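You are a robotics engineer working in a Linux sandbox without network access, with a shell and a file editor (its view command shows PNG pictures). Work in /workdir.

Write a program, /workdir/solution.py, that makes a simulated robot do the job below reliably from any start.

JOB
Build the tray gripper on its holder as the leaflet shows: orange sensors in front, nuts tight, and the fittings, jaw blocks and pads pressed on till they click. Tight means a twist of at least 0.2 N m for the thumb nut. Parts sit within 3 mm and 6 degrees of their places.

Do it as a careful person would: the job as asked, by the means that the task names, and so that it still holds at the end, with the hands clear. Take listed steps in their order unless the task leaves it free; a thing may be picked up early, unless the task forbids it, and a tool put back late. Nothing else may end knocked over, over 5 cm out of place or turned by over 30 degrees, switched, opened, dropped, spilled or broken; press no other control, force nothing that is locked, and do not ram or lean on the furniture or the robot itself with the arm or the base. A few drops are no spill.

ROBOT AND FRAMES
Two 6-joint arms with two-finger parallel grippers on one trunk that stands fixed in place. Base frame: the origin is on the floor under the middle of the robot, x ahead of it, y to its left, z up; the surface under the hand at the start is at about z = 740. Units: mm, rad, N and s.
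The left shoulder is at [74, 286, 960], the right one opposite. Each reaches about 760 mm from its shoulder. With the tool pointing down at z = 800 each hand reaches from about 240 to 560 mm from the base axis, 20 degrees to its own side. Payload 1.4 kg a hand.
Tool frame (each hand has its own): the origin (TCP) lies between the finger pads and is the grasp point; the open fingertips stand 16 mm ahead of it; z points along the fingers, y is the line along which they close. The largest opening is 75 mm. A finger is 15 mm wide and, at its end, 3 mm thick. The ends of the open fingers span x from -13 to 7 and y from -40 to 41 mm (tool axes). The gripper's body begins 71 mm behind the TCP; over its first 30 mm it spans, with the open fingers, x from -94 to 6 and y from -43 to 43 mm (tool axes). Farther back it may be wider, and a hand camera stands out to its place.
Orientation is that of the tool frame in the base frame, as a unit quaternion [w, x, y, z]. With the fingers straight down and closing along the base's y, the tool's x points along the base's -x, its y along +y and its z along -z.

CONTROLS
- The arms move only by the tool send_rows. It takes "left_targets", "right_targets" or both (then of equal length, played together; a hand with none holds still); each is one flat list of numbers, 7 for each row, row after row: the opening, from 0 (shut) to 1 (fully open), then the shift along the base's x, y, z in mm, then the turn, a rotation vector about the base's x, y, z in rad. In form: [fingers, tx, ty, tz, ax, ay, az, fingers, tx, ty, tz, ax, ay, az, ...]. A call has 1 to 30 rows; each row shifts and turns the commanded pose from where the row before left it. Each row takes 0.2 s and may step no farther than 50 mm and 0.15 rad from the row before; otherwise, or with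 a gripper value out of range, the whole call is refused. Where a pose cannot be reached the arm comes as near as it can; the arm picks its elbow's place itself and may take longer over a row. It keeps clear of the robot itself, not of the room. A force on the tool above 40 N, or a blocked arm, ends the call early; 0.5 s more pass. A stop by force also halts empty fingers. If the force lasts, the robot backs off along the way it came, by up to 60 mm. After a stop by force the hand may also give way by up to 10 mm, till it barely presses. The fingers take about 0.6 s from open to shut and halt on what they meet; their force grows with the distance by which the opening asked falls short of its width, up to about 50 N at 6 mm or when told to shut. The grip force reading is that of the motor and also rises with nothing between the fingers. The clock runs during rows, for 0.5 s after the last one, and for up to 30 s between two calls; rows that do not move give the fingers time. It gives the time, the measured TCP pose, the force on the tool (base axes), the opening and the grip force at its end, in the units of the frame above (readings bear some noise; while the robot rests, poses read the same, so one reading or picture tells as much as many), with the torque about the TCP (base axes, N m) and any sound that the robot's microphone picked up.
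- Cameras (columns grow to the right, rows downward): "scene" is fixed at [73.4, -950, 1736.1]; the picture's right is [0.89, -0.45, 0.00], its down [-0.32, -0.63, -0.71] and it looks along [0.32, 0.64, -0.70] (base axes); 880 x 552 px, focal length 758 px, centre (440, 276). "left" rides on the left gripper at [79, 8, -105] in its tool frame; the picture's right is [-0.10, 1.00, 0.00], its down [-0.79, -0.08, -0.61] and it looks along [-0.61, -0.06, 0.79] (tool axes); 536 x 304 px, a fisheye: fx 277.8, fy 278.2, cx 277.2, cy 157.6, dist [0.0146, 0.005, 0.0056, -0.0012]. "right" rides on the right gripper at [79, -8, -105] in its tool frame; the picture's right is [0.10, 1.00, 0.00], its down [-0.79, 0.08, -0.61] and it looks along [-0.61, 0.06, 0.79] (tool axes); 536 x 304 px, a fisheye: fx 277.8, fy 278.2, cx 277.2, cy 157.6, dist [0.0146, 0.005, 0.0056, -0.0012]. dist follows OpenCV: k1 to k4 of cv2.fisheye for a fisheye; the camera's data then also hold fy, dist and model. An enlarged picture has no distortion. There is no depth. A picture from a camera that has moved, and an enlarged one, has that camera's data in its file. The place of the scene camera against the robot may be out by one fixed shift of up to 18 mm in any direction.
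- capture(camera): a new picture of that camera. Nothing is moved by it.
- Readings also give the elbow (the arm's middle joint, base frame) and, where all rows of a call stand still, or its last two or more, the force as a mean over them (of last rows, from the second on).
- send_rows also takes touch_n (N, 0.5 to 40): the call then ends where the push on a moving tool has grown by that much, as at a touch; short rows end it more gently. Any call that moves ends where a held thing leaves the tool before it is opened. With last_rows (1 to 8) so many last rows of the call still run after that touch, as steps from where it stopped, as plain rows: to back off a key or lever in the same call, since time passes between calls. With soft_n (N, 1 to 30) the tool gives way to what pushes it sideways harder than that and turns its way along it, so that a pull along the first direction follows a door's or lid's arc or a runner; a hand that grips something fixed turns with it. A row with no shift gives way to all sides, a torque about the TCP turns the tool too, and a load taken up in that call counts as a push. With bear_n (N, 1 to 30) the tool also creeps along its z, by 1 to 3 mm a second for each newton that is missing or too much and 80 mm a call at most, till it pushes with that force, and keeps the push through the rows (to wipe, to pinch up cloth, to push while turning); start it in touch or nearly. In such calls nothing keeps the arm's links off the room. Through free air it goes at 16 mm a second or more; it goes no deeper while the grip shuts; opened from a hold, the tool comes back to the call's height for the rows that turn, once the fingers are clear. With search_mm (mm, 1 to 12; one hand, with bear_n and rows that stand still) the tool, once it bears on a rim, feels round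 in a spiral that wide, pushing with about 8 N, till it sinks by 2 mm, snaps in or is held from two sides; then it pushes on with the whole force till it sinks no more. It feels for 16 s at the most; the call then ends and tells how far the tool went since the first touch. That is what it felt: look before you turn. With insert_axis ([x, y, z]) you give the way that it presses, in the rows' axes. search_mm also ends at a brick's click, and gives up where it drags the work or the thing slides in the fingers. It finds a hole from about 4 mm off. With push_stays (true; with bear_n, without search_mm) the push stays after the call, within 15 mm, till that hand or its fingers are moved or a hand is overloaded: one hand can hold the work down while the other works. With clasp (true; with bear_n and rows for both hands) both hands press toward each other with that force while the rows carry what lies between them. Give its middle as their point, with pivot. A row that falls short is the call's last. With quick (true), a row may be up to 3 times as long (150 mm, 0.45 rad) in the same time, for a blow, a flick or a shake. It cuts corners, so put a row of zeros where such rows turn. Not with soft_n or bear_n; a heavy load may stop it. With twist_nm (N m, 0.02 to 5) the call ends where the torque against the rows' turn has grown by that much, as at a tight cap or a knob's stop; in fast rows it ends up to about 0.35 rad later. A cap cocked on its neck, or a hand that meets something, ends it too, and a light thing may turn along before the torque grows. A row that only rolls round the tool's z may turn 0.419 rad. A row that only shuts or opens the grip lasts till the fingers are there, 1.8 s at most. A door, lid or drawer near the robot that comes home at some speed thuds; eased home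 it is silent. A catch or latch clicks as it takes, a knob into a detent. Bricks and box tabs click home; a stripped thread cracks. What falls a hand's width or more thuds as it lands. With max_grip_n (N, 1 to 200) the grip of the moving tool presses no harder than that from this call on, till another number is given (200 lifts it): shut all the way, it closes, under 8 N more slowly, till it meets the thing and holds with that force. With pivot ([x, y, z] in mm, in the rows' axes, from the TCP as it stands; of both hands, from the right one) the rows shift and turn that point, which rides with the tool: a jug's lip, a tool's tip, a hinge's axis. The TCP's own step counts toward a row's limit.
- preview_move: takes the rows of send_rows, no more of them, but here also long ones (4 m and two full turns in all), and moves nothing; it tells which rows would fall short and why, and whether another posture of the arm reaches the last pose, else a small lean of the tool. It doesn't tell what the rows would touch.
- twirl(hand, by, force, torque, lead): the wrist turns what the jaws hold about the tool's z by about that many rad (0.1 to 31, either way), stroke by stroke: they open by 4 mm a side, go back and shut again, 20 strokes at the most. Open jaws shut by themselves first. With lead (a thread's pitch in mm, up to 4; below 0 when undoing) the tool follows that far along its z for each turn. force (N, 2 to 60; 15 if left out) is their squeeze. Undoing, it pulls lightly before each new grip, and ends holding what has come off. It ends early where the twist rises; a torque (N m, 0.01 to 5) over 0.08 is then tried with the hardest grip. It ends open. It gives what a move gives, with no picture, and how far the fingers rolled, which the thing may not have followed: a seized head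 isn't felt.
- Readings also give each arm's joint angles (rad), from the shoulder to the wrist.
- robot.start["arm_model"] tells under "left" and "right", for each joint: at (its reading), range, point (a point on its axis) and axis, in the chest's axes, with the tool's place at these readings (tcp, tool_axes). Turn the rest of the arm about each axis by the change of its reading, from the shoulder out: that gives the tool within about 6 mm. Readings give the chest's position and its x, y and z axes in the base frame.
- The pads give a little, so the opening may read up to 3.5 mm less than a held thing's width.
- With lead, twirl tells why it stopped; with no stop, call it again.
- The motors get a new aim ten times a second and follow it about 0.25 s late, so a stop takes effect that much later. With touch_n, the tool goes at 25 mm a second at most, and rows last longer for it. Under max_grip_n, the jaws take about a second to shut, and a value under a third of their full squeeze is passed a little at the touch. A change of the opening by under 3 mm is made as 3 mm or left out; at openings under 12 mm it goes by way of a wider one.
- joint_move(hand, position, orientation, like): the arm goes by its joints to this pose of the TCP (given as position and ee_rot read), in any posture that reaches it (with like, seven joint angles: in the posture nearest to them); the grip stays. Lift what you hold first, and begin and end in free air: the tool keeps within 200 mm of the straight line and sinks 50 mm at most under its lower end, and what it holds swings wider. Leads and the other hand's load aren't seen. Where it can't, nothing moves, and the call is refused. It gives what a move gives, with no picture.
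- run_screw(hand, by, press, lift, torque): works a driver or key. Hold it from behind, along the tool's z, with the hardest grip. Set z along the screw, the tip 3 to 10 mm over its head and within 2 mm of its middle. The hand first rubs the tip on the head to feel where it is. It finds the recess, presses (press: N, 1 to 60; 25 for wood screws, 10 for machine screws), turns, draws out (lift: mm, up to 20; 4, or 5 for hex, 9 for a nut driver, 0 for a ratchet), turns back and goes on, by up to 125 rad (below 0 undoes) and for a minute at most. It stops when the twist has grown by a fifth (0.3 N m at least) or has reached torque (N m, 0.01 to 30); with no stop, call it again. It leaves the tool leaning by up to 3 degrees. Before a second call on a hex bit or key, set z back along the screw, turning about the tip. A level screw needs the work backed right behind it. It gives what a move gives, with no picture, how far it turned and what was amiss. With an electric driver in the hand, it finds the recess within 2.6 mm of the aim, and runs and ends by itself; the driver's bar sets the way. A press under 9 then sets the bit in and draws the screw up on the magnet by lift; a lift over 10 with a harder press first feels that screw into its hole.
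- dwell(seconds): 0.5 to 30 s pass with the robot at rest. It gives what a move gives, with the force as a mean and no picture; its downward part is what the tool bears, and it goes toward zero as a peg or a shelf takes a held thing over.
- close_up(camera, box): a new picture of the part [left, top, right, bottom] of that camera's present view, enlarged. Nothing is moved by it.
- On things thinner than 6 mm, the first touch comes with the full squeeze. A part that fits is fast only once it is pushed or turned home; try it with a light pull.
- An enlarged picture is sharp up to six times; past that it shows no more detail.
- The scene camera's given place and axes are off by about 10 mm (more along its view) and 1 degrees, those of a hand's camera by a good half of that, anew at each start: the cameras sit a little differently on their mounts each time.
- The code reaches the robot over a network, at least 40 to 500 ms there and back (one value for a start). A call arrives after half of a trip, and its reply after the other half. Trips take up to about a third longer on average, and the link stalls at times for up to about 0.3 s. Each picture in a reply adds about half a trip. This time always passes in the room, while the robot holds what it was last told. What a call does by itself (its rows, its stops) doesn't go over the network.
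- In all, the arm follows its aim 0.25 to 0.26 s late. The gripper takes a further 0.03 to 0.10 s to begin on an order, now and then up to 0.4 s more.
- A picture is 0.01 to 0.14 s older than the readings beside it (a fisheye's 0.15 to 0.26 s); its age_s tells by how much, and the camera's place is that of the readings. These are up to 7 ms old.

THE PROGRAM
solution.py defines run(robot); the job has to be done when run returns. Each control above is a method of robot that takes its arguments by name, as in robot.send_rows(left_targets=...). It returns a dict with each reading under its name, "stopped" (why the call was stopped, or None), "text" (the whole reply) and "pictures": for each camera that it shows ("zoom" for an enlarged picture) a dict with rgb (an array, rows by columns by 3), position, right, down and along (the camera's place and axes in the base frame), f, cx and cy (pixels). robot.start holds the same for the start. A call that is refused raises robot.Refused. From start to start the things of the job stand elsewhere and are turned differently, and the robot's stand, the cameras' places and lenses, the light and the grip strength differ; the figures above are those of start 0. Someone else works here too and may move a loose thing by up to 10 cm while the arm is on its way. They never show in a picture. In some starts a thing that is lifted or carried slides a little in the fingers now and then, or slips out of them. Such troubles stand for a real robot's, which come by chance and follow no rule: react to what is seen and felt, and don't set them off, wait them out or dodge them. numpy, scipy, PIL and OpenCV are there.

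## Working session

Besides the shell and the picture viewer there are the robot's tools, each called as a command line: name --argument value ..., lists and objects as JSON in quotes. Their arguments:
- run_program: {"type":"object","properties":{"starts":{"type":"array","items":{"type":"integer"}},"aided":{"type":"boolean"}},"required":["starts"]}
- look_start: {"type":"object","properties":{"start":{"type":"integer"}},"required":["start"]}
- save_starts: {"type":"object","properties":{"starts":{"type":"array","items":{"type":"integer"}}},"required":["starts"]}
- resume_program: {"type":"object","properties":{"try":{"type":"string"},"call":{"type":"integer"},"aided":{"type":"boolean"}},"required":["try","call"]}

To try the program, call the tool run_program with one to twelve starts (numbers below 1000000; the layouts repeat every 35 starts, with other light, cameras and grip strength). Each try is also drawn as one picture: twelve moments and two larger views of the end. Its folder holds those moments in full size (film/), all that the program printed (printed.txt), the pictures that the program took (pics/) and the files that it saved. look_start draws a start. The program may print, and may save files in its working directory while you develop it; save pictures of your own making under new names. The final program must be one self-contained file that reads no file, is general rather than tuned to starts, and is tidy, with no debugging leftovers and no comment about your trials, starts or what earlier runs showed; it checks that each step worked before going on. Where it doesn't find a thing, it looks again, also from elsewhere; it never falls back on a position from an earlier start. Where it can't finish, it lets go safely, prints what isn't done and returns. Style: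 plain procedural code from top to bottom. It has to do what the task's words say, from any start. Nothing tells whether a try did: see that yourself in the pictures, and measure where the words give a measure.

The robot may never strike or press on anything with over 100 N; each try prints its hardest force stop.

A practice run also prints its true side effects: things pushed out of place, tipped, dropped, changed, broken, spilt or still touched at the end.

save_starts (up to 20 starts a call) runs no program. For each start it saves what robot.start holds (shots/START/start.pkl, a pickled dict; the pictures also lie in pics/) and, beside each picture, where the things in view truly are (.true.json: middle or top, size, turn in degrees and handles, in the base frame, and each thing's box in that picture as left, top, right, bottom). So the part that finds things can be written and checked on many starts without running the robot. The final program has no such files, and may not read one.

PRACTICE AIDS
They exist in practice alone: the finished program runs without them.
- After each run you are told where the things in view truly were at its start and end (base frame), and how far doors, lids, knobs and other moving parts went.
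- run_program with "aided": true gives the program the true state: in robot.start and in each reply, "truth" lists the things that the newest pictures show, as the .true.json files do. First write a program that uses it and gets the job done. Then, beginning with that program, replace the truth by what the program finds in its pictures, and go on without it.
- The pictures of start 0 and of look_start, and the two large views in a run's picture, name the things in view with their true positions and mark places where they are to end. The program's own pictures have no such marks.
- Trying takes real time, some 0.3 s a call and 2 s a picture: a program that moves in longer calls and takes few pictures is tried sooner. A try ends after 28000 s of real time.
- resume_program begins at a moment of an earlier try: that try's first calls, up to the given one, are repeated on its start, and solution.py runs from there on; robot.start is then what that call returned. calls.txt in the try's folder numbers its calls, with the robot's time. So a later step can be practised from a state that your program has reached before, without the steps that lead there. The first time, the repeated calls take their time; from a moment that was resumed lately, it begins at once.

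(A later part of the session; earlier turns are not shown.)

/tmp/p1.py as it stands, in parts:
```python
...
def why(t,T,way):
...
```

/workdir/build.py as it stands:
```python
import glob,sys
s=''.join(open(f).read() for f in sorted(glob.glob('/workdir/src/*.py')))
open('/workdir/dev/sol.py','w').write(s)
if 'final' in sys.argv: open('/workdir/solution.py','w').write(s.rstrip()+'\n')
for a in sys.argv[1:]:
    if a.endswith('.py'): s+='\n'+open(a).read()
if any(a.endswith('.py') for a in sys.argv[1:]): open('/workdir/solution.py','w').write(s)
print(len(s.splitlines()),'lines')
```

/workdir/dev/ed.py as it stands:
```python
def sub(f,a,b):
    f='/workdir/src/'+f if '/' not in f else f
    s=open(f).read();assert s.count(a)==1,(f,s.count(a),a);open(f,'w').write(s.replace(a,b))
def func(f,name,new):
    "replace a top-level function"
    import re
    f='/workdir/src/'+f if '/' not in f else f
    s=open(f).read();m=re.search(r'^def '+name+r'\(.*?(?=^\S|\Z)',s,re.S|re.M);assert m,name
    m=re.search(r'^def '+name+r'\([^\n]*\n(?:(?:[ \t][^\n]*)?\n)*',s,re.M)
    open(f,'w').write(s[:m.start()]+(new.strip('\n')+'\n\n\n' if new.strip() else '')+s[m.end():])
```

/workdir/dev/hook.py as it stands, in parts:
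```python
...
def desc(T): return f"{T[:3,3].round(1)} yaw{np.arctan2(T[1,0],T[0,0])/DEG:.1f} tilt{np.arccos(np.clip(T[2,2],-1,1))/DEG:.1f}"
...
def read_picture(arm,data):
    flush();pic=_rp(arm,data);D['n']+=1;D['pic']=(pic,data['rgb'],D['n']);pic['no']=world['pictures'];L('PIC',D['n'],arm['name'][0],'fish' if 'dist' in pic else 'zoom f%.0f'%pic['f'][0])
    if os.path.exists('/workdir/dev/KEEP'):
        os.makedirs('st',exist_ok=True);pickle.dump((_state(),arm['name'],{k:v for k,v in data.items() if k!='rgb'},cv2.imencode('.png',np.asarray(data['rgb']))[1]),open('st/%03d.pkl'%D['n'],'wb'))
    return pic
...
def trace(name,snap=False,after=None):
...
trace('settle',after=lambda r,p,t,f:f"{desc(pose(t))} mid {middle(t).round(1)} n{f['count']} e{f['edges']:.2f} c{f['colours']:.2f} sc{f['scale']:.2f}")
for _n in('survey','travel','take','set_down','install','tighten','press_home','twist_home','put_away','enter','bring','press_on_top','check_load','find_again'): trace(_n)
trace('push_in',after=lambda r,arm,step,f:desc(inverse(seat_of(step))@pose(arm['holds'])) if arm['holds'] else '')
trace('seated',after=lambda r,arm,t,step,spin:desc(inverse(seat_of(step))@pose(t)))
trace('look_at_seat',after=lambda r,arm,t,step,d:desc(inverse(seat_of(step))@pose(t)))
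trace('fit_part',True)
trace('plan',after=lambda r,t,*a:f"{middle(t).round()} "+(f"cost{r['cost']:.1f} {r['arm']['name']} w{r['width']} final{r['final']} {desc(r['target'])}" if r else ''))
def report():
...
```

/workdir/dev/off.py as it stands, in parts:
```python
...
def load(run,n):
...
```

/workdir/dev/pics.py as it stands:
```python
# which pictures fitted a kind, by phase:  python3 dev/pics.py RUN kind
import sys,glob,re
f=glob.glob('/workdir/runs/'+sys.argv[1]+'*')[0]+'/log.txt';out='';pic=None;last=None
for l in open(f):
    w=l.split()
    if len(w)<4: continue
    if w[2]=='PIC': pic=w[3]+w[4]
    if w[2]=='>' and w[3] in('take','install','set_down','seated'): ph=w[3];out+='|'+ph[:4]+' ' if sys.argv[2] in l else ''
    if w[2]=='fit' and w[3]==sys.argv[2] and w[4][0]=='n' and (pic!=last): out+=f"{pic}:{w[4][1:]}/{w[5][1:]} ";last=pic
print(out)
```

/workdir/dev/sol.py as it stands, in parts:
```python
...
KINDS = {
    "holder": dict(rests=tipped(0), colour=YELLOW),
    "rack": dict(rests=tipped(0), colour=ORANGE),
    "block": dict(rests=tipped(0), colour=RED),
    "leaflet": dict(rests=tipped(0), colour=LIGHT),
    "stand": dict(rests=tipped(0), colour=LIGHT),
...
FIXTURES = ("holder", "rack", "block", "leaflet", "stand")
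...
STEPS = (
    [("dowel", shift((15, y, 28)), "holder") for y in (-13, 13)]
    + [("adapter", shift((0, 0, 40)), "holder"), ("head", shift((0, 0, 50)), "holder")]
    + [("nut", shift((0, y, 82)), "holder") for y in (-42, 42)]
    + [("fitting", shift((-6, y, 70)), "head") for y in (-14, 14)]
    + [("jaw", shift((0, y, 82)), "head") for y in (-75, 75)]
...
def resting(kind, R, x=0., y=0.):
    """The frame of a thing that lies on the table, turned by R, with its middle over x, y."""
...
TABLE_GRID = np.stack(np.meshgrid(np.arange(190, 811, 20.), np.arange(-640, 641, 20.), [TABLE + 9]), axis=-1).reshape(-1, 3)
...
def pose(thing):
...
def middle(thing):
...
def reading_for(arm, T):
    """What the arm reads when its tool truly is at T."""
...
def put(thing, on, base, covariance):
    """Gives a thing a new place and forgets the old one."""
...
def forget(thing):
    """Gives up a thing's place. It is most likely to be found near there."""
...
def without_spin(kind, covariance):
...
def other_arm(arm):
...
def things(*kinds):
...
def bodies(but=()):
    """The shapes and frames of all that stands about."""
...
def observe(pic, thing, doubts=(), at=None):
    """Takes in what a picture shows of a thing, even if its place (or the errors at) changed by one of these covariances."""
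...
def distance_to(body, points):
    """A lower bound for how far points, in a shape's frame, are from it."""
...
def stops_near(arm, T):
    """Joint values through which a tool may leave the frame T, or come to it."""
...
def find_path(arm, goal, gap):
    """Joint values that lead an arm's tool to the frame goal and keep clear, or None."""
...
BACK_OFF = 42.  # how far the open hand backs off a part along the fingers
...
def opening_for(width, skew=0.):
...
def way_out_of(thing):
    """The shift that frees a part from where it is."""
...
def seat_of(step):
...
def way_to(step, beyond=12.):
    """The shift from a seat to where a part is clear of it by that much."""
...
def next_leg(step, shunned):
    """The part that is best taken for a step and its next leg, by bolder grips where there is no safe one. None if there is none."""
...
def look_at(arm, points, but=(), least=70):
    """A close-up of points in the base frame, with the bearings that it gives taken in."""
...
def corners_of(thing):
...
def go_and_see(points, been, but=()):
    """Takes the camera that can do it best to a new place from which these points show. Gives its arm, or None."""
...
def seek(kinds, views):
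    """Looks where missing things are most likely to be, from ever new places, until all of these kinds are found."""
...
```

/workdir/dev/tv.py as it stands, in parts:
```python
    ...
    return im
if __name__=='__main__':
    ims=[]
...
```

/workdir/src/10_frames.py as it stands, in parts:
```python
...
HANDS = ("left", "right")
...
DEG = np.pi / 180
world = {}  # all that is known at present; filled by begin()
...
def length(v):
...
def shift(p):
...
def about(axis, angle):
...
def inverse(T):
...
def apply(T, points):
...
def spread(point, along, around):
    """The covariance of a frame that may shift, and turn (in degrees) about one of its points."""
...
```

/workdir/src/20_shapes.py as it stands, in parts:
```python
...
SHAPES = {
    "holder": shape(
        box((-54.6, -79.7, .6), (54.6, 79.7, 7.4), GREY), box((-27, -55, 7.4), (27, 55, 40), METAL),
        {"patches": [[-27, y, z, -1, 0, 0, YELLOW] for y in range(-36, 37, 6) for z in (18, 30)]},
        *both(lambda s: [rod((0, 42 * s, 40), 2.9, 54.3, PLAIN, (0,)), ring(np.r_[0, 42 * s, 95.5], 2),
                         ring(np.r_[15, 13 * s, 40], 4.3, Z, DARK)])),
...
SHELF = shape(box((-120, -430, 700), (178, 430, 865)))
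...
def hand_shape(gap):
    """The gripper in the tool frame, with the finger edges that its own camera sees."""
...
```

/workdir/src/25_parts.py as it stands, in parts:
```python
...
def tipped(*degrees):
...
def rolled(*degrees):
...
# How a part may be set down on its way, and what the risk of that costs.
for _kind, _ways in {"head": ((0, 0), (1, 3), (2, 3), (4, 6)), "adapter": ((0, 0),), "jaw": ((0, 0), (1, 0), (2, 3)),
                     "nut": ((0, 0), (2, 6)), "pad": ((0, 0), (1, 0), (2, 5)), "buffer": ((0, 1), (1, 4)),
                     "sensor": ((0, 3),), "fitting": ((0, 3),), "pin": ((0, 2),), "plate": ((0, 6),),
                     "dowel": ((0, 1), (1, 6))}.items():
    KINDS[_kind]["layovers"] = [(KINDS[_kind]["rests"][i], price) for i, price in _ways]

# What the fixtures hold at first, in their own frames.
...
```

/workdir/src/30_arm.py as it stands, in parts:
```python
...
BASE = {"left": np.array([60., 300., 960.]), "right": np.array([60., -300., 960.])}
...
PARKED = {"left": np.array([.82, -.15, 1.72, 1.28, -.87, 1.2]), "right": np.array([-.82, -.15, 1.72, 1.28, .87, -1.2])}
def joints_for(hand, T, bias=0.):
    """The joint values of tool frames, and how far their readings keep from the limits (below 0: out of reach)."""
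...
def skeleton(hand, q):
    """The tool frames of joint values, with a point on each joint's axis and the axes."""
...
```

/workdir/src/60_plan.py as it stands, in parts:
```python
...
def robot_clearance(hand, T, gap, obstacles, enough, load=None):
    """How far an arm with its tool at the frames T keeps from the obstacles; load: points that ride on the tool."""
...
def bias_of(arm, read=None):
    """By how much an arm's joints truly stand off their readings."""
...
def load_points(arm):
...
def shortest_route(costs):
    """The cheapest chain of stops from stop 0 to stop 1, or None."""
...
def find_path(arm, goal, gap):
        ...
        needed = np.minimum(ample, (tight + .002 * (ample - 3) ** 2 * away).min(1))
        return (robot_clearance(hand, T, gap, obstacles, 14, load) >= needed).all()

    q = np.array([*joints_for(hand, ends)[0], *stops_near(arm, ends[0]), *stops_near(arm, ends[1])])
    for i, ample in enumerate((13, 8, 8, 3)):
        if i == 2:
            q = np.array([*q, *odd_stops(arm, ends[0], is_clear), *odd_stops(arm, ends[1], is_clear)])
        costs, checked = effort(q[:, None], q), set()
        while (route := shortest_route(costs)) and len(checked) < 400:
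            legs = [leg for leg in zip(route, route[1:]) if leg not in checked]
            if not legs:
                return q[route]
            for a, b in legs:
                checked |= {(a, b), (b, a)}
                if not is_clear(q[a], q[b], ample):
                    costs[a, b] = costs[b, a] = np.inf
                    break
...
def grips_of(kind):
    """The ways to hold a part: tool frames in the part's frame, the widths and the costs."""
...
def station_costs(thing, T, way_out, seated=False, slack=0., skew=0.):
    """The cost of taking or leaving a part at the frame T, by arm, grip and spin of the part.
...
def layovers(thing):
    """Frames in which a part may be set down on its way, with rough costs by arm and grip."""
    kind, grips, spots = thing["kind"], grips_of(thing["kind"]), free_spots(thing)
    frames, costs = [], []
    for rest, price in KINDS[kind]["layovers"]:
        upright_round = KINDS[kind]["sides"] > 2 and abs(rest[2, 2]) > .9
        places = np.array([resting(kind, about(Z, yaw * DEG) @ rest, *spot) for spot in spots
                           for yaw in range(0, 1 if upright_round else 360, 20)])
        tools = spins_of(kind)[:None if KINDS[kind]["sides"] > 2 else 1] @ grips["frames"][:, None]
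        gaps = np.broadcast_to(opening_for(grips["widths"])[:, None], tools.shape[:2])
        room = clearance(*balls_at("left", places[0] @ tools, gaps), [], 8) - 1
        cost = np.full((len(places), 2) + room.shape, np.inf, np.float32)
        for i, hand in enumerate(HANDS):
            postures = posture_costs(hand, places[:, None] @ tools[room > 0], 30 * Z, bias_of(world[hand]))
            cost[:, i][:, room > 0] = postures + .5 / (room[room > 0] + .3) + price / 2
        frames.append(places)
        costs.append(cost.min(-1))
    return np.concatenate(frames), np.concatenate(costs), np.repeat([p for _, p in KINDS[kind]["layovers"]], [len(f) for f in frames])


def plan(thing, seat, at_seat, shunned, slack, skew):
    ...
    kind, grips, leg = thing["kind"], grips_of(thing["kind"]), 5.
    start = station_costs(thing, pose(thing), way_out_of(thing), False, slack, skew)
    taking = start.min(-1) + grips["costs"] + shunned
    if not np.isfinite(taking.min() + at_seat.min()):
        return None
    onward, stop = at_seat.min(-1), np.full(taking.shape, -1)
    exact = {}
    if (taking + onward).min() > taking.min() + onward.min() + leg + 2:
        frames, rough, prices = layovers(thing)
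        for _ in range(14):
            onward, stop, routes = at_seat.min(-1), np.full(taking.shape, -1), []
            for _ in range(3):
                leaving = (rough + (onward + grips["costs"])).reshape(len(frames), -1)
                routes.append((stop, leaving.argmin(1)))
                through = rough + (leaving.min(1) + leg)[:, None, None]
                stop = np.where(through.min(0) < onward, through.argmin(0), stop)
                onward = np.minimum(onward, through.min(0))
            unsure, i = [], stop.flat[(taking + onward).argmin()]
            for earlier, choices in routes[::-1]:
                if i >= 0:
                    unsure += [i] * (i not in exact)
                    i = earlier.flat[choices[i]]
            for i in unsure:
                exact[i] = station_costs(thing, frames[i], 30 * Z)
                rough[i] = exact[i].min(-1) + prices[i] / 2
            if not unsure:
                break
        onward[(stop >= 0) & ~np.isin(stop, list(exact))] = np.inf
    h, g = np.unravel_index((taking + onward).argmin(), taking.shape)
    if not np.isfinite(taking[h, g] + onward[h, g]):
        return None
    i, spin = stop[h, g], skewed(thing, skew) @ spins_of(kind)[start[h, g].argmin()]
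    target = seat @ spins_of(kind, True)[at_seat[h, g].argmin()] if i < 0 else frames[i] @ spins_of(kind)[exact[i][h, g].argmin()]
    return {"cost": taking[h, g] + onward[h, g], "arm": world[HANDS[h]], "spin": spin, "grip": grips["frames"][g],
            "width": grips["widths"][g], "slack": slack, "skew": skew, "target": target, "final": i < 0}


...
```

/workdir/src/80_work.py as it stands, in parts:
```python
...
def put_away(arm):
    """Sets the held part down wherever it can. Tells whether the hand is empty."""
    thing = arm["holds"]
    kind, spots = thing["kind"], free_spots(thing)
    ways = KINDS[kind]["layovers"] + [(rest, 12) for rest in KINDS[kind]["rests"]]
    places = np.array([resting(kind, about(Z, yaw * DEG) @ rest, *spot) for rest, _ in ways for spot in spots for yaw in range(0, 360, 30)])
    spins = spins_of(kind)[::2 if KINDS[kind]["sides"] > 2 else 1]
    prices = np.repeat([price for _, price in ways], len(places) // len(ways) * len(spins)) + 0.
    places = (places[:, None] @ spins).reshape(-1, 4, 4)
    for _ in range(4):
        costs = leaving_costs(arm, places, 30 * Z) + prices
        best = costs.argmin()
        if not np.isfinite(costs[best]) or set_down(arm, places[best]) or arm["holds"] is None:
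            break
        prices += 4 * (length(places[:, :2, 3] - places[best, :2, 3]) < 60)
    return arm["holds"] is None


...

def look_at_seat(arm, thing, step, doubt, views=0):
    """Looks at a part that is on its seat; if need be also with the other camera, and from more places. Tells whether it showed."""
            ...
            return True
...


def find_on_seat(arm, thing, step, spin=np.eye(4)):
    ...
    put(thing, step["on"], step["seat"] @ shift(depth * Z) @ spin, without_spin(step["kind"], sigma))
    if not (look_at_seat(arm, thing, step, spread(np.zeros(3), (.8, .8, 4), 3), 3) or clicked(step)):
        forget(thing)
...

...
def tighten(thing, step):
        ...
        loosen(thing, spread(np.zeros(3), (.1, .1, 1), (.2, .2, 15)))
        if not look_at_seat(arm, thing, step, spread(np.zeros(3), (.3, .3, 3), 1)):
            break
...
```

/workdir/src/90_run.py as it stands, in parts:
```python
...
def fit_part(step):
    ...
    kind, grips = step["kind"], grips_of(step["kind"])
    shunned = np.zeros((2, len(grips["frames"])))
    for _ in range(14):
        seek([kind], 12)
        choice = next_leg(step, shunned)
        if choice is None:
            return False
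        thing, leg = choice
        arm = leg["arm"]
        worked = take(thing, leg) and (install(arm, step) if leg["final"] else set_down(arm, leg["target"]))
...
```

```bash
cd /workdir; cat > /tmp/e2.py <<'E'
import sys;sys.path.insert(0,'/workdir/dev')
from ed import *
func('80_work.py','look_at_seat','''
def look_at_seat(arm, thing, step, views=0):
    """Looks at a part that is on its seat; if need be also with the other camera, and from more places. Tells whether it showed."""
    doubts = [spread(np.zeros(3), (.8, .8, high), 3) for high in (4, KINDS[step["kind"]]["travel"] / 2)]
    doubts, been = [without_spin(step["kind"], doubt) for doubt in doubts], [pose(arm["camera"])[:3, 3]]
    for i in range(2 + views):
        viewer = (arm, other_arm(arm))[i] if i < 2 else go_and_see(corners_of(thing), been, [thing])
        if viewer and observe(look_at(viewer, corners_of(thing), [thing], 70 if i == 0 else 45), thing, doubts[:1 + (i > 1)]):
            return True
    return False
''')
sub('80_work.py','look_at_seat(arm, thing, step, spread(np.zeros(3), (.8, .8, 4), 3), 3)','look_at_seat(arm, thing, step, 3)')
sub('80_work.py','look_at_seat(arm, thing, step, spread(np.zeros(3), (.3, .3, 3), 1))','look_at_seat(arm, thing, step)')
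sub('/workdir/dev/hook.py',"'press_home','twist_home','put_away','enter','bring','press_on_top','check_load','find_again'","'twist_home','put_away','slide_in','find_mouth','bring','press_on_top','check_load','go_and_see','make_fast'")
sub('/workdir/dev/hook.py',"trace('seated',after=lambda r,arm,t,step,spin:desc(inverse(seat_of(step))@pose(t)))","trace('lean_in',after=lambda r,arm,step,*f:desc(inverse(seat_of(step))@pose(arm['holds'])) if arm['holds'] else '')\ntrace('find_on_seat',after=lambda r,arm,t,step,*a:desc(inverse(seat_of(step))@pose(t)))\ntrace('forget')")
sub('/workdir/dev/hook.py',"lambda r,arm,t,step,d:desc","lambda r,arm,t,step,*d:desc")
sub('/workdir/dev/hook.py','''trace('plan',after=lambda r,t,*a:f"{middle(t).round()} "+(f"cost{r['cost']:.1f} {r['arm']['name']} w{r['width']} final{r['final']} {desc(r['target'])}" if r else ''))''',
'''def tdesc(T): return f"t{np.degrees(np.arccos(np.clip(-T[2,2],-1,1)))*(1 if T[2,0]<=0.01 else -1):.0f}s{np.degrees(np.arcsin(np.clip(abs(T[2,1]),0,1))):.0f}"
def _leg(t,r): return f"{middle(t).round()} cost{r['cost']:.1f} {r['arm']['name']} w{r['width']} sl{r['slack']} sk{r['skew']/DEG:.0f} {tdesc(pose(t)@r['spin']@r['grip'])}>{tdesc(r['target']@r['grip'])} "+('final' if r['final'] else desc(r['target']))
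trace('next_leg',after=lambda r,*a:_leg(*r) if r else '')''')
E
python3 /tmp/e2.py; python3 build.py dev/hook.py; cat > dev/tp.py <<'E'
# offline test of the planner: python3 tp.py "[surveyed starts]" seed [path] ; seed>0 moves loose things at random
import sys
from off import *
def layout(s,seed):
    w=pickle.load(open(f'/workdir/surv/{s}.pkl','rb'));world.clear();world.update(w,grips={},odds=np.ones(len(TABLE_GRID)));rnd=np.random.default_rng(seed*100+s)
    for t in world['things']:
        if t['kind'] in FIXTURES or t['on'] is not None or (seed==0 and t['known']): continue
        k=t['kind'];T=pose(t) if t['known'] else pose(things(k)[0]);m=apply(T,SHAPES[k]['middle'])
        for _ in range(200):
            a=rnd.uniform(0,6.3);p=m+rnd.uniform(30,100)*np.r_[np.cos(a),np.sin(a),0];U=resting(k,about(Z,rnd.uniform(0,6.3))@T,*p[:2])
            pts=apply(U,np.vstack([SHAPES[k]['edges'][:,:3],SHAPES[k]['patches'][:,:3]]))
            if 230<p[0]<700 and min(length((p-BASE[h])[:2]) for h in HANDS)<660 and min(distance_to(b,apply(inverse(F),pts)).min() for b,F in bodies([t]))>20: put(t,None,U,np.eye(6)*1e-6);break
    for h in HANDS: world[h]['read']=skeleton(h,PARKED[h])[0]
def tdesc(T): return f"t{np.degrees(np.arccos(np.clip(-T[2,2],-1,1)))*(1 if T[2,0]<=0.01 else -1):.0f}s{np.degrees(np.arcsin(np.clip(abs(T[2,1]),0,1))):.0f}"
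def go(s,seed):
    layout(s,seed);t0=time.time();H=things('holder')[0];out=[];legs=0
    for kind,seat,_ in STEPS:
        step={'kind':kind,'on':H,'seat':seat};goal=seat_of(step);txt='';odd=False
        for n in range(5):
            t1=time.time();c=next_leg(step,0)
            if c is None: t=[t for t in things(kind) if not t['done']][0];txt+=f' NONE {desc(pose(t))}';odd=True;break
            t,p=c;legs+=1;arm=p['arm'];A=pose(t)@p['spin']@p['grip'];B=p['target']@p['grip']
            txt+=f" {arm['name'][0]}[{p['cost']:.0f} w{p['width']:.0f} {tdesc(A)}>{tdesc(B)}"+(f" sl{p['slack']} sk{p['skew']/DEG:.0f} {time.time()-t1:.0f}s" if p['slack'] else '')+']';odd|=p['slack']>0 or n>1
            if 'path' in sys.argv:
                t1=time.time()
                if find_path(arm,A@shift(-BACK_OFF*Z),opening_for(p['width'],p['skew'])) is None: txt+='NOPATH1';odd=True
                arm['read']=reading_for(arm,shift(way_out_of(t))@A);put(t,arm,inverse(p['grip']),np.eye(6)*1e-6);arm['holds']=t
                if find_path(arm,shift(way_to(step) if p['final'] else 30*Z)@B,p['width']) is None: txt+='NOPATH2';odd=True
                arm['holds']=None;arm['read']=reading_for(arm,B@shift(-BACK_OFF*Z));put(t,None,p['target'],np.eye(6)*1e-6)
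                if find_path(arm,pose(arm)*0+skeleton(arm['name'],PARKED[arm['name']])[0],opening_for(p['width'])) is None: txt+='NOPATH3';odd=True
                arm['read']=skeleton(arm['name'],PARKED[arm['name']])[0]
                if time.time()-t1>6: txt+=f'slow{time.time()-t1:.0f}';odd=True
            put(t,None,p['target'],np.eye(6)*1e-6)
            if p['final']: break
        put(t,H,seat,np.eye(6)*1e-6);t['done']=True
        if odd or 'all' in sys.argv: out.append(kind+txt)
    print(s,seed,pose(H)[:2,3].round(),f'{time.time()-t0:.0f}s legs {legs}:',' | '.join(out),flush=True)
if __name__=='__main__':
    for s in eval(sys.argv[1]): go(s,int(sys.argv[2]))
E
cd dev; export OMP_NUM_THREADS=1 OPENBLAS_NUM_THREADS=1; (python3 tp.py "[3,4,5,6,7]" 0 path > /tmp/o1 2>&1 &  python3 tp.py "[8,9,10,11]" 0 path > /tmp/o2 2>&1; wait); cat /tmp/o1 /tmp/o2
```

```text
2178 lines
3 0 [429.  45.] 17s legs 25: jaw l[20 w32 t-27s0>t63s0 sl0.5 sk15 2s] l[4 w24 t-54s0>t36s0] | pad r[9 w16 t18s0>t18s0] l[11 w16 t0s0>t0s0] l[10 w16 t0s0>t0s0] l[2 w16 t18s0>t18s0]
4 0 [423. -70.] 16s legs 23: jaw l[19 w32 t9s0>t9s0] r[19 w32 t9s0>t9s0] l[12 w32 t9s0>t90s90] | pad r[3 w16 t18s0>t18s0 sl2 sk0 0s]
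5 0 [535.  92.] 12s legs 22: 
6 0 [488.  93.] 18s legs 20: buffer NONE [431.5 -29.2 773. ] yaw151.6 tilt180.0
7 0 [428.  -9.] 8s legs 20: 
8 0 [430. -56.] 17s legs 23: pin r[4 w14 t-1s0>t30s30]NOPATH2
9 0 [429.   4.] 11s legs 21: pad r[4 w16 t36s0>t36s0 sl0.5 sk-15 0s]
10 0 [424.   1.] 14s legs 22: 
11 0 [486.  53.] 12s legs 22: 
```

```bash
cd /workdir/dev; export OMP_NUM_THREADS=1 OPENBLAS_NUM_THREADS=1; python3 - <<'E'
import json
for c in('scene','left','right'):
    for t in json.load(open(f'/workdir/shots/6/pics/000_{c}.true.json'))['things']:
        if 'buffer' in t['name']: print(c,t)
E
grep "TRUTH buffer" ../runs/018_start6/log.txt; grep -n "settle.*yaw.*tilt180" ../runs/018_start*/log.txt | cut -c1-200
cat > /tmp/p2.py <<'E'
import sys;sys.path.insert(0,'/workdir/dev');sys.path.insert(0,'/tmp')
from tp import *
from p1 import why
layout(6,0);t=[t for t in things('buffer') if pose(t)[2,2]<0][0];why(t,pose(t),30*Z)
layout(3,0);H=things('holder')[0]
for kind,seat,_ in STEPS:
    step={'kind':kind,'on':H,'seat':seat}
    for n in range(5 if kind=='pad' else 0):
        t,p=next_leg(step,0);print(desc(pose(t)),p['cost'],p['arm']['name'],desc(p['target']),p['final']);put(t,None,p['target'],np.eye(6)*1e-6)
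        if p['final']: break
    if kind!='pad': t=[t for t in things(kind) if not t['done']][0]
    put(t,H,seat,np.eye(6)*1e-6);t['done']=True
E
python3 /tmp/p2.py
```

```text
scene {'name': 'rubber buffer', 'centre': [416.0, -28.0, 757.0], 'size': [16.0, 16.0, 33.0], 'yaw': -76.0, 'tilt': 0, 'foot_top_z': [740.0, 773.0], 'box': [500, 324, 509, 334]}
scene {'name': 'rubber buffer', 'centre': [419.0, -362.0, 756.0], 'size': [16.0, 16.0, 33.0], 'yaw': -155.0, 'tilt': 0, 'foot_top_z': [740.0, 773.0], 'box': [675, 345, 687, 356]}
left {'name': 'rubber buffer', 'centre': [416.0, -28.0, 757.0], 'size': [16.0, 16.0, 33.0], 'yaw': -76.0, 'tilt': 0, 'foot_top_z': [740.0, 773.0], 'box': [201, 130, 214, 146]}
left {'name': 'rubber buffer', 'centre': [419.0, -362.0, 756.0], 'size': [16.0, 16.0, 33.0], 'yaw': -155.0, 'tilt': 0, 'foot_top_z': [740.0, 773.0], 'box': [57, 140, 69, 153]}
right {'name': 'rubber buffer', 'centre': [416.0, -28.0, 757.0], 'size': [16.0, 16.0, 33.0], 'yaw': -76.0, 'tilt': 0, 'foot_top_z': [740.0, 773.0], 'box': [487, 163, 500, 178]}
right {'name': 'rubber buffer', 'centre': [419.0, -362.0, 756.0], 'size': [16.0, 16.0, 33.0], 'yaw': -155.0, 'tilt': 0, 'foot_top_z': [740.0, 773.0], 'box': [324, 144, 336, 161]}
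../runs/018_start6/log.txt:33:  16.0 c5   < settle None [429. -28. 773.] yaw151.6 tilt180.0 mid [429.  -28.  756.5] n41 e0.61 c1.00 sc0.33
left reach 583 table ok 255 bias [ 0.03 -0.29 -0.57 -1.81 -1.34 -1.39]
   t-9s0 [429. -31. 767.] table 8.0 {}
   t-9s0 [432. -27. 767.] table 8.0 {'holder[488.  93.]': -13.3}
   t-9s0 [433. -27. 767.] table 8.0 {'holder[488.  93.]': -17.5}
   t-9s0 [433. -27. 767.] table 8.0 {'holder[488.  93.]': -20.1}
   t-9s0 [430. -31. 767.] table 8.0 {}
   t-9s0 [430. -31. 767.] table 8.0 {}
right reach 646 table ok 297 bias [-0.02  0.01 -0.76 -0.14 -2.26 -0.17]
   t-18s0 [427. -27. 766.] table 8.0 {}
   t-18s0 [430. -24. 766.] table 8.0 {}
   t-18s0 [429. -25. 766.] table 8.0 {}
   t-18s0 [428. -26. 766.] table 8.0 {}
   t-18s0 [434. -34. 766.] table 8.0 {'plate[ 547. -101.]': -16.4, 'plate[ 546. -144.]': -2.3}
   t-18s0 [433. -34. 766.] table 8.0 {'plate[ 546. -144.]': -2.0}
[ 576.3 -292.1  740. ] yaw172.5 tilt0.1 2.313516942776107 right [427.8 -29.6 934. ] yaw-1.0 tilt0.0 True
[ 612.  -343.   739.9] yaw167.2 tilt0.2 8.816452908921459 right [290.  72. 740.] yaw0.0 tilt0.0 False
[290.  72. 740.] yaw0.0 tilt0.0 11.32558619135678 left [290.  72. 740.] yaw-160.0 tilt0.0 False
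[290.  72. 740.] yaw-160.0 tilt0.0 10.165006116434514 left [434. 378. 740.] yaw-100.0 tilt0.0 False
[434. 378. 740.] yaw-100.0 tilt0.0 2.1414589765387153 left [430.3 120.4 934. ] yaw179.0 tilt0.0 True
```

```bash
cd /workdir; cat > /tmp/e3.py <<'E'
import sys;sys.path.insert(0,'/workdir/dev')
from ed import *
func('60_plan.py','plan','''
def ways_on(thing, at_seat):
    """By arm and grip, the cost of the rest of the way once a part is in the hand, and the layover that comes first (or -1).
    Also the layovers' frames, and the exact costs of those that matter."""
    grip_costs, (frames, costs, prices), exact = grips_of(thing["kind"])["costs"], layovers(thing), {}
    ...
''') if 0 else None
sub('60_plan.py','''        for _ in range(14):
            onward, stop, routes''','''        for tries in range(31):
            rough[~np.isin(np.arange(len(frames)), list(exact))] += np.inf if tries == 30 else 0
            onward, stop, routes''')
sub('60_plan.py','''                exact[i] = station_costs(thing, frames[i], 30 * Z)
''','''                rough[(length(middles - middles[i]) < 40) & ~np.isin(np.arange(len(frames)), list(exact))] += .15
                exact[i] = station_costs(thing, frames[i], 30 * Z)
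''')
sub('60_plan.py','''        frames, rough, prices = layovers(thing)
''','''        frames, rough, prices = layovers(thing)
        middles = apply(frames, SHAPES[kind]["middle"])
''')
sub('60_plan.py','''        onward[(stop >= 0) & ~np.isin(stop, list(exact))] = np.inf
''','')
sub('25_parts.py','''for _kind, _ways in {"head": ((0, 0), (1, 3), (2, 3), (4, 6)), "adapter": ((0, 0),), "jaw": ((0, 0), (1, 0), (2, 3)),
                     "nut": ((0, 0), (2, 6)), "pad": ((0, 0), (1, 0), (2, 5)), "buffer": ((0, 1), (1, 4)),
                     "sensor": ((0, 3),), "fitting": ((0, 3),), "pin": ((0, 2),), "plate": ((0, 6),),
                     "dowel": ((0, 1), (1, 6))}.items():
    KINDS[_kind]["layovers"] = [(KINDS[_kind]["rests"][i], price) for i, price in _ways]
''','''LAYOVERS = {kind: list(zip(rests, prices)) for kind, rests, prices in (
    ("head", tipped(0, 90, -90) + rolled(90), (0, 3, 3, 6)), ("adapter", tipped(0), (0,)),
    ("jaw", rolled(0, 90) + tipped(90), (0, 0, 3)), ("pad", rolled(0, 90) + tipped(90), (0, 0, 5)),
    ("nut", tipped(0, 90), (0, 6)), ("plate", rolled(90), (6,)), ("dowel", tipped(0, 90), (1, 6)),
    ("buffer", tipped(0, 90, 110), (1, 4, 9)), ("sensor", tipped(92), (3,)),
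    ("fitting", tipped(90, 110), (3, 9)), ("pin", tipped(90, 110), (2, 9)))}
''')
sub('60_plan.py','for rest, price in KINDS[kind]["layovers"]:','for rest, price in LAYOVERS[kind]:')
sub('60_plan.py','[p for _, p in KINDS[kind]["layovers"]]','[p for _, p in LAYOVERS[kind]]')
sub('80_work.py','KINDS[kind]["layovers"] +','LAYOVERS[kind] +')
sub('90_run.py','''        if choice is None:
            return False
        thing, leg = choice
''','''        if choice is None and doubted:
            return False
        if choice is None:
            doubted = True
            for thing in [t for t in things(kind) if not t["done"] and t["on"] is None]:
                forget(thing)
                seek([kind], 4)
            continue
        thing, leg = choice
''')
sub('90_run.py','shunned = np.zeros((2, len(grips["frames"])))','shunned, doubted = np.zeros((2, len(grips["frames"]))), False')
E
python3 /tmp/e3.py; python3 build.py dev/hook.py; cd dev; export OMP_NUM_THREADS=1 OPENBLAS_NUM_THREADS=1
cat > /tmp/p3.py <<'E'
import sys;sys.path.insert(0,'/workdir/dev');sys.path.insert(0,'/tmp')
import tp,sol
from tp import *
def fp(arm,goal,gap):
    r=sol.find_path(arm,goal,gap)
    if r is None:
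        for T in (pose(arm),goal):
            print(desc(T),joints_for(arm['name'],T,bias_of(arm)),{b['kind']+str(middle(b)[:2].round()):round(c,1) for b in things() if b is not arm['holds'] and (c:=float(robot_clearance(arm['name'],T[None],gap,[(SHAPES[b['kind']],pose(b))],40,load_points(arm))[0]))<30})
    return r
tp.find_path=fp
go(8,0)
E
(python3 /tmp/p3.py path > /tmp/o1 2>&1 &  python3 tp.py "[3,4,6]" 0 > /tmp/o2 2>&1; wait); cat /tmp/o1 /tmp/o2
```

```text
2187 lines
[ 430.8 -330.8  775.2] yaw-90.9 tilt179.2 (array([ 0.04,  0.63,  1.62,  0.65, -0.01, -1.51]), np.float64(0.4533595265185677)) {'holder[430. -56.]': 15.6, 'rack[ 320. -335.]': 15.6, 'block[ 430. -407.]': 12.8, 'leaflet[ 762. -147.]': 15.6, 'stand[ 487. -272.]': 5.8, 'dowel[445. -69.]': 15.6, 'dowel[445. -43.]': 15.6, 'adapter[430. -56.]': 15.6, 'head[430. -56.]': 15.6, 'nut[429. -98.]': 15.6, 'nut[431. -14.]': 15.6, 'fitting[424. -42.]': 15.6, 'fitting[423. -70.]': 15.6, 'jaw[ 428. -131.]': 15.6, 'jaw[431.  19.]': 15.6, 'buffer[478.  18.]': 15.6, 'buffer[ 475. -131.]': 15.6, 'sensor[384.  20.]': 15.6, 'sensor[ 381. -130.]': 15.6, 'plate[431.  19.]': 15.6, 'plate[ 428. -131.]': 15.6, 'pin[ 428. -138.]': 15.6, 'pad[ 523. -360.]': 15.6, 'pad[ 579. -447.]': 15.6}
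[425.9  76.5 854.8] yaw-91.0 tilt150.0 (array([ 0.98,  0.97,  0.77,  0.86, -0.43, -0.64]), np.float64(0.5790470889188115)) {'head[430. -56.]': 22.3, 'jaw[431.  19.]': 12.0, 'plate[431.  19.]': 22.0}
8 0 [430. -56.] 15s legs 23: pin r[4 w14 t-1s0>t30s30]NOPATH2
3 0 [429.  45.] 7s legs 23: jaw l[20 w32 t-27s0>t63s0 sl0.5 sk15 1s] l[4 w24 t-54s0>t36s0]
4 0 [423. -70.] 10s legs 22: pad r[3 w16 t18s0>t18s0 sl2 sk0 0s]
6 0 [488.  93.] 7s legs 22: 
```

```bash
cd /workdir/dev; export OMP_NUM_THREADS=1 OPENBLAS_NUM_THREADS=1
cat > /tmp/p3.py <<'E'
import sys;sys.path.insert(0,'/workdir/dev');sys.path.insert(0,'/tmp')
import tp,sol
from tp import *
def worst(arm,a,b,gap):
    T=skeleton(arm['name'],np.linspace(a,b,20))[0];o=other_arm(arm)
    r={t['kind']:robot_clearance(arm['name'],T,gap,[(SHAPES[t['kind']],pose(t))],14,load_points(arm)).min() for t in things() if t is not arm['holds']}
    r['other']=robot_clearance(arm['name'],T,gap,[(hand_shape(75),pose(o))],14,load_points(arm)).min();r['shelf']=robot_clearance(arm['name'],T,gap,[(SHELF,np.eye(4))],14,load_points(arm)).min()
    k=min(r,key=r.get);return k,round(r[k])
def fp(arm,goal,gap):
    r=sol.find_path(arm,goal,gap)
    if r is None:
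        for T in (pose(arm),goal):
            e=joints_for(arm['name'],T)[0];print([worst(arm,e,s,gap) for s in stops_near(arm,T)])
        print(skeleton('left',PARKED['left'])[0])
    return r
tp.find_path=fp
go(8,0)
E
python3 /tmp/p3.py path
```

```text
[('rack', -2), ('rack', -2), ('stand', 6), ('stand', 6), ('stand', 6), ('stand', 6), ('stand', 6), ('stand', 6), ('stand', 6), ('stand', 6), ('stand', 6), ('stand', 6), ('stand', 6), ('stand', 6), ('stand', 6)]
[('jaw', -11), ('jaw', -9), ('jaw', 12), ('jaw', 2), ('jaw', 1), ('jaw', 12), ('jaw', 8), ('jaw', 6), ('jaw', 11), ('jaw', 9), ('jaw', 12), ('jaw', 12), ('jaw', 9), ('jaw', 12)]
[[  -0.66    0.47    0.58  289.24]
 [   0.17    0.85   -0.5   397.86]
 [  -0.73   -0.23   -0.64 1008.34]
 [   0.      0.      0.      1.  ]]
8 0 [430. -56.] 17s legs 23: pin r[4 w14 t-1s0>t30s30]NOPATH2
```

```bash
cd /workdir; python3 - <<'E'
import sys;sys.path.insert(0,'/workdir/dev')
from ed import *
sub('60_plan.py','while (route := shortest_route(costs)) and len(checked) < 400:','while route := shortest_route(costs):')
E
python3 build.py dev/hook.py; cd dev; export OMP_NUM_THREADS=1 OPENBLAS_NUM_THREADS=1; (for s in 1 2; do python3 tp.py "[3,4,5,6,7]" $s path; done > /tmp/o1 2>&1 &  for s in 0 1 2; do python3 tp.py "[8,9,10,11]" $s path; done > /tmp/o2 2>&1; wait); cat /tmp/o1 /tmp/o2 | cut -c1-330
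```

```text
2187 lines
3 1 [429.  45.] 14s legs 22: 
4 1 [423. -70.] 15s legs 22: 
5 1 [535.  92.] 13s legs 23: 
6 1 [488.  93.] 12s legs 23: jaw l[20 w32 t36s0>t-54s0 sl1 sk30 1s] l[8 w24 t-27s0>t63s0]
7 1 [428.  -9.] 8s legs 21: jaw l[7 w24 t54s0>t54s0 sl1 sk30 0s]
3 2 [429.  45.] 13s legs 22: jaw l[20 w32 t36s0>t-54s0 sl1 sk30 3s] l[8 w24 t-27s0>t63s0]
4 2 [423. -70.] 13s legs 23: 
5 2 [535.  92.] 12s legs 21: head NONE [643.4 171.7 740.2] yaw-3.8 tilt0.1
6 2 [488.  93.] 13s legs 23: pad r[12 w16 t45s0>t45s0 sl0.5 sk-15 1s] l[2 w16 t18s0>t18s0]
7 2 [428.  -9.] 6s legs 22: 
8 0 [430. -56.] 14s legs 23: 
9 0 [429.   4.] 9s legs 21: pad r[4 w16 t36s0>t36s0 sl0.5 sk-15 0s]
10 0 [424.   1.] 13s legs 22: 
11 0 [486.  53.] 10s legs 22: 
8 1 [430. -56.] 13s legs 23: 
9 1 [429.   4.] 9s legs 22: 
10 1 [424.   1.] 12s legs 24: 
11 1 [486.  53.] 10s legs 21: head l[4 w52 t36s0>t36s0 sl0.5 sk15 1s] | jaw l[7 w24 t54s0>t54s0 sl0.5 sk15 0s] | pad r[12 w16 t36s0>t36s0 sl0.5 sk15 2s] l[2 w16 t18s0>t18s0]
8 2 [430. -56.] 13s legs 24: 
9 2 [429.   4.] 9s legs 21: pad r[4 w16 t36s0>t36s0 sl0.5 sk-15 0s]
10 2 [424.   1.] 11s legs 23: 
11 2 [486.  53.] 7s legs 21: pad r[9 w16 t54s0>t54s0 sl1 sk0 0s]
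```

```bash
cd /workdir; ls dev/KEEP; du -sh runs snaps; df -h . | tail -1
```

```text
dev/KEEP
837M	runs
13M	snaps
/dev/vda        252G  2.4G   79G   3% /
```

run_program --starts '[2,3]' --aided true

```text
start 2: the program ran to its end; ended at 1224 s after 658 calls; force stops 0; side effects: none; picture: runs/019_start2/film.png
truly, at the start (base frame, mm): adapter plate middle [596.0, 23.0, 745.0], turned -151.0 degrees; gripper head middle [442.0, 385.0, 760.0], turned 97.0 degrees; dowel pin middle [349.0, -51.0, 755.0], turned -63.0 degrees; finger plate middle [540.0, -193.0, 799.0], turned -90.0 degrees; lock pin middle [485.0, -324.0, 764.0], turned 90.0 degrees; tray sensor middle [351.0, -304.0, 768.0], turned -90.0 degrees; rubber buffer middle [475.0, -163.0, 757.0], turned -26.0 degrees; dowel pin middle [294.0, 37.0, 755.0], turned 69.0 degrees; finger plate middle [540.0, -237.0, 799.0], turned -90.0 degrees; lock pin middle [485.0, -376.0, 764.0], turned 90.0 degrees; tray sensor middle [399.0, -304.0, 768.0], turned -90.0 degrees; rubber buffer middle [546.0, -128.0, 756.0], turned -173.0 degrees; thumb nut middle [305.0, 82.0, 747.0], turned -139.0 degrees; air fitting middle [351.0, -256.0, 763.0], turned -90.0 degrees; jaw block middle [495.0, 236.0, 756.0], turned -67.0 degrees; finger pad middle [607.0, -313.0, 749.0], turned -105.0 degrees
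truly, at the end (base frame, mm): adapter plate middle [480.0, 0.0, 785.0], turned -90.0 degrees; gripper head middle [479.0, 1.0, 810.0], turned -90.0 degrees; dowel pin middle [495.0, 13.0, 783.0], turned -60.0 degrees; finger plate middle [479.0, 76.0, 889.0], turned -91.0 degrees; lock pin middle [480.0, 84.0, 844.0], turned 177.0 degrees; tray sensor middle [433.0, 77.0, 865.0], turned -91.0 degrees; rubber buffer middle [526.0, -75.0, 858.0], turned -8.0 degrees; dowel pin middle [495.0, -13.0, 783.0], turned 69.0 degrees; finger plate middle [479.0, -74.0, 889.0], turned -91.0 degrees; lock pin middle [479.0, -82.0, 844.0], turned 8.0 degrees; tray sensor middle [432.0, -74.0, 865.0], turned -91.0 degrees; rubber buffer middle [526.0, 75.0, 858.0], turned -175.0 degrees; thumb nut middle [480.0, -42.0, 829.0], turned -169.0 degrees; air fitting middle [473.0, 15.0, 827.0], turned -97.0 degrees; jaw block middle [479.0, -74.0, 838.0], turned -91.0 degrees; finger pad middle [479.0, -74.0, 943.0], turned -92.0 degrees
missing []
real 1887 s, clock 1223, calls 658, pics 176

start 3: the program ran to its end; ended at 1188 s after 792 calls; force stops 0; side effects: none; picture: runs/019_start3/film.png
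truly, at the start (base frame, mm): adapter plate middle [344.0, 410.0, 745.0], turned -93.0 degrees; gripper head middle [367.0, 258.0, 760.0], turned -171.0 degrees; dowel pin middle [628.0, -161.0, 755.0], turned -6.0 degrees; finger plate middle [490.0, -143.0, 799.0], turned -90.0 degrees; lock pin middle [435.0, -274.0, 764.0], turned 90.0 degrees; tray sensor middle [301.0, -254.0, 768.0], turned -90.0 degrees; rubber buffer middle [588.0, -4.0, 757.0], turned -121.0 degrees; dowel pin middle [512.0, -288.0, 755.0], turned -174.0 degrees; finger plate middle [490.0, -186.0, 799.0], turned -90.0 degrees; lock pin middle [435.0, -326.0, 764.0], turned 90.0 degrees; tray sensor middle [349.0, -254.0, 768.0], turned -90.0 degrees; rubber buffer middle [554.0, -86.0, 756.0], turned 79.0 degrees; thumb nut middle [258.0, 159.0, 747.0], turned 36.0 degrees; air fitting middle [301.0, -206.0, 763.0], turned -90.0 degrees; jaw block middle [593.0, 206.0, 752.0], turned -7.0 degrees; finger pad middle [582.0, -283.0, 749.0], turned -97.0 degrees
truly, at the end (base frame, mm): adapter plate middle [429.0, 50.0, 785.0], turned -90.0 degrees; gripper head middle [430.0, 50.0, 810.0], turned -90.0 degrees; finger plate middle [430.0, 126.0, 889.0], turned -90.0 degrees; lock pin middle [430.0, 133.0, 844.0], turned 170.0 degrees; tray sensor middle [383.0, 125.0, 865.0], turned -120.0 degrees; rubber buffer middle [477.0, 124.0, 858.0], turned -114.0 degrees; finger plate middle [429.0, -24.0, 889.0], turned -90.0 degrees; lock pin middle [430.0, -34.0, 844.0], turned 171.0 degrees; tray sensor middle [382.0, -25.0, 865.0], turned -90.0 degrees; rubber buffer middle [476.0, -26.0, 858.0], turned 83.0 degrees; thumb nut middle [430.0, 92.0, 829.0], turned -175.0 degrees;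 air fitting middle [424.0, 64.0, 827.0], turned -91.0 degrees; jaw block middle [430.0, 125.0, 838.0], turned 90.0 degrees; finger pad middle [429.0, -23.0, 943.0], turned -91.0 degrees; thumb nut middle [430.0, 8.0, 829.0], turned 146.0 degrees; air fitting middle [423.0, 36.0, 827.0], turned -46.0 degrees
missing []
real 1927 s, clock 1188, calls 792, pics 208
```

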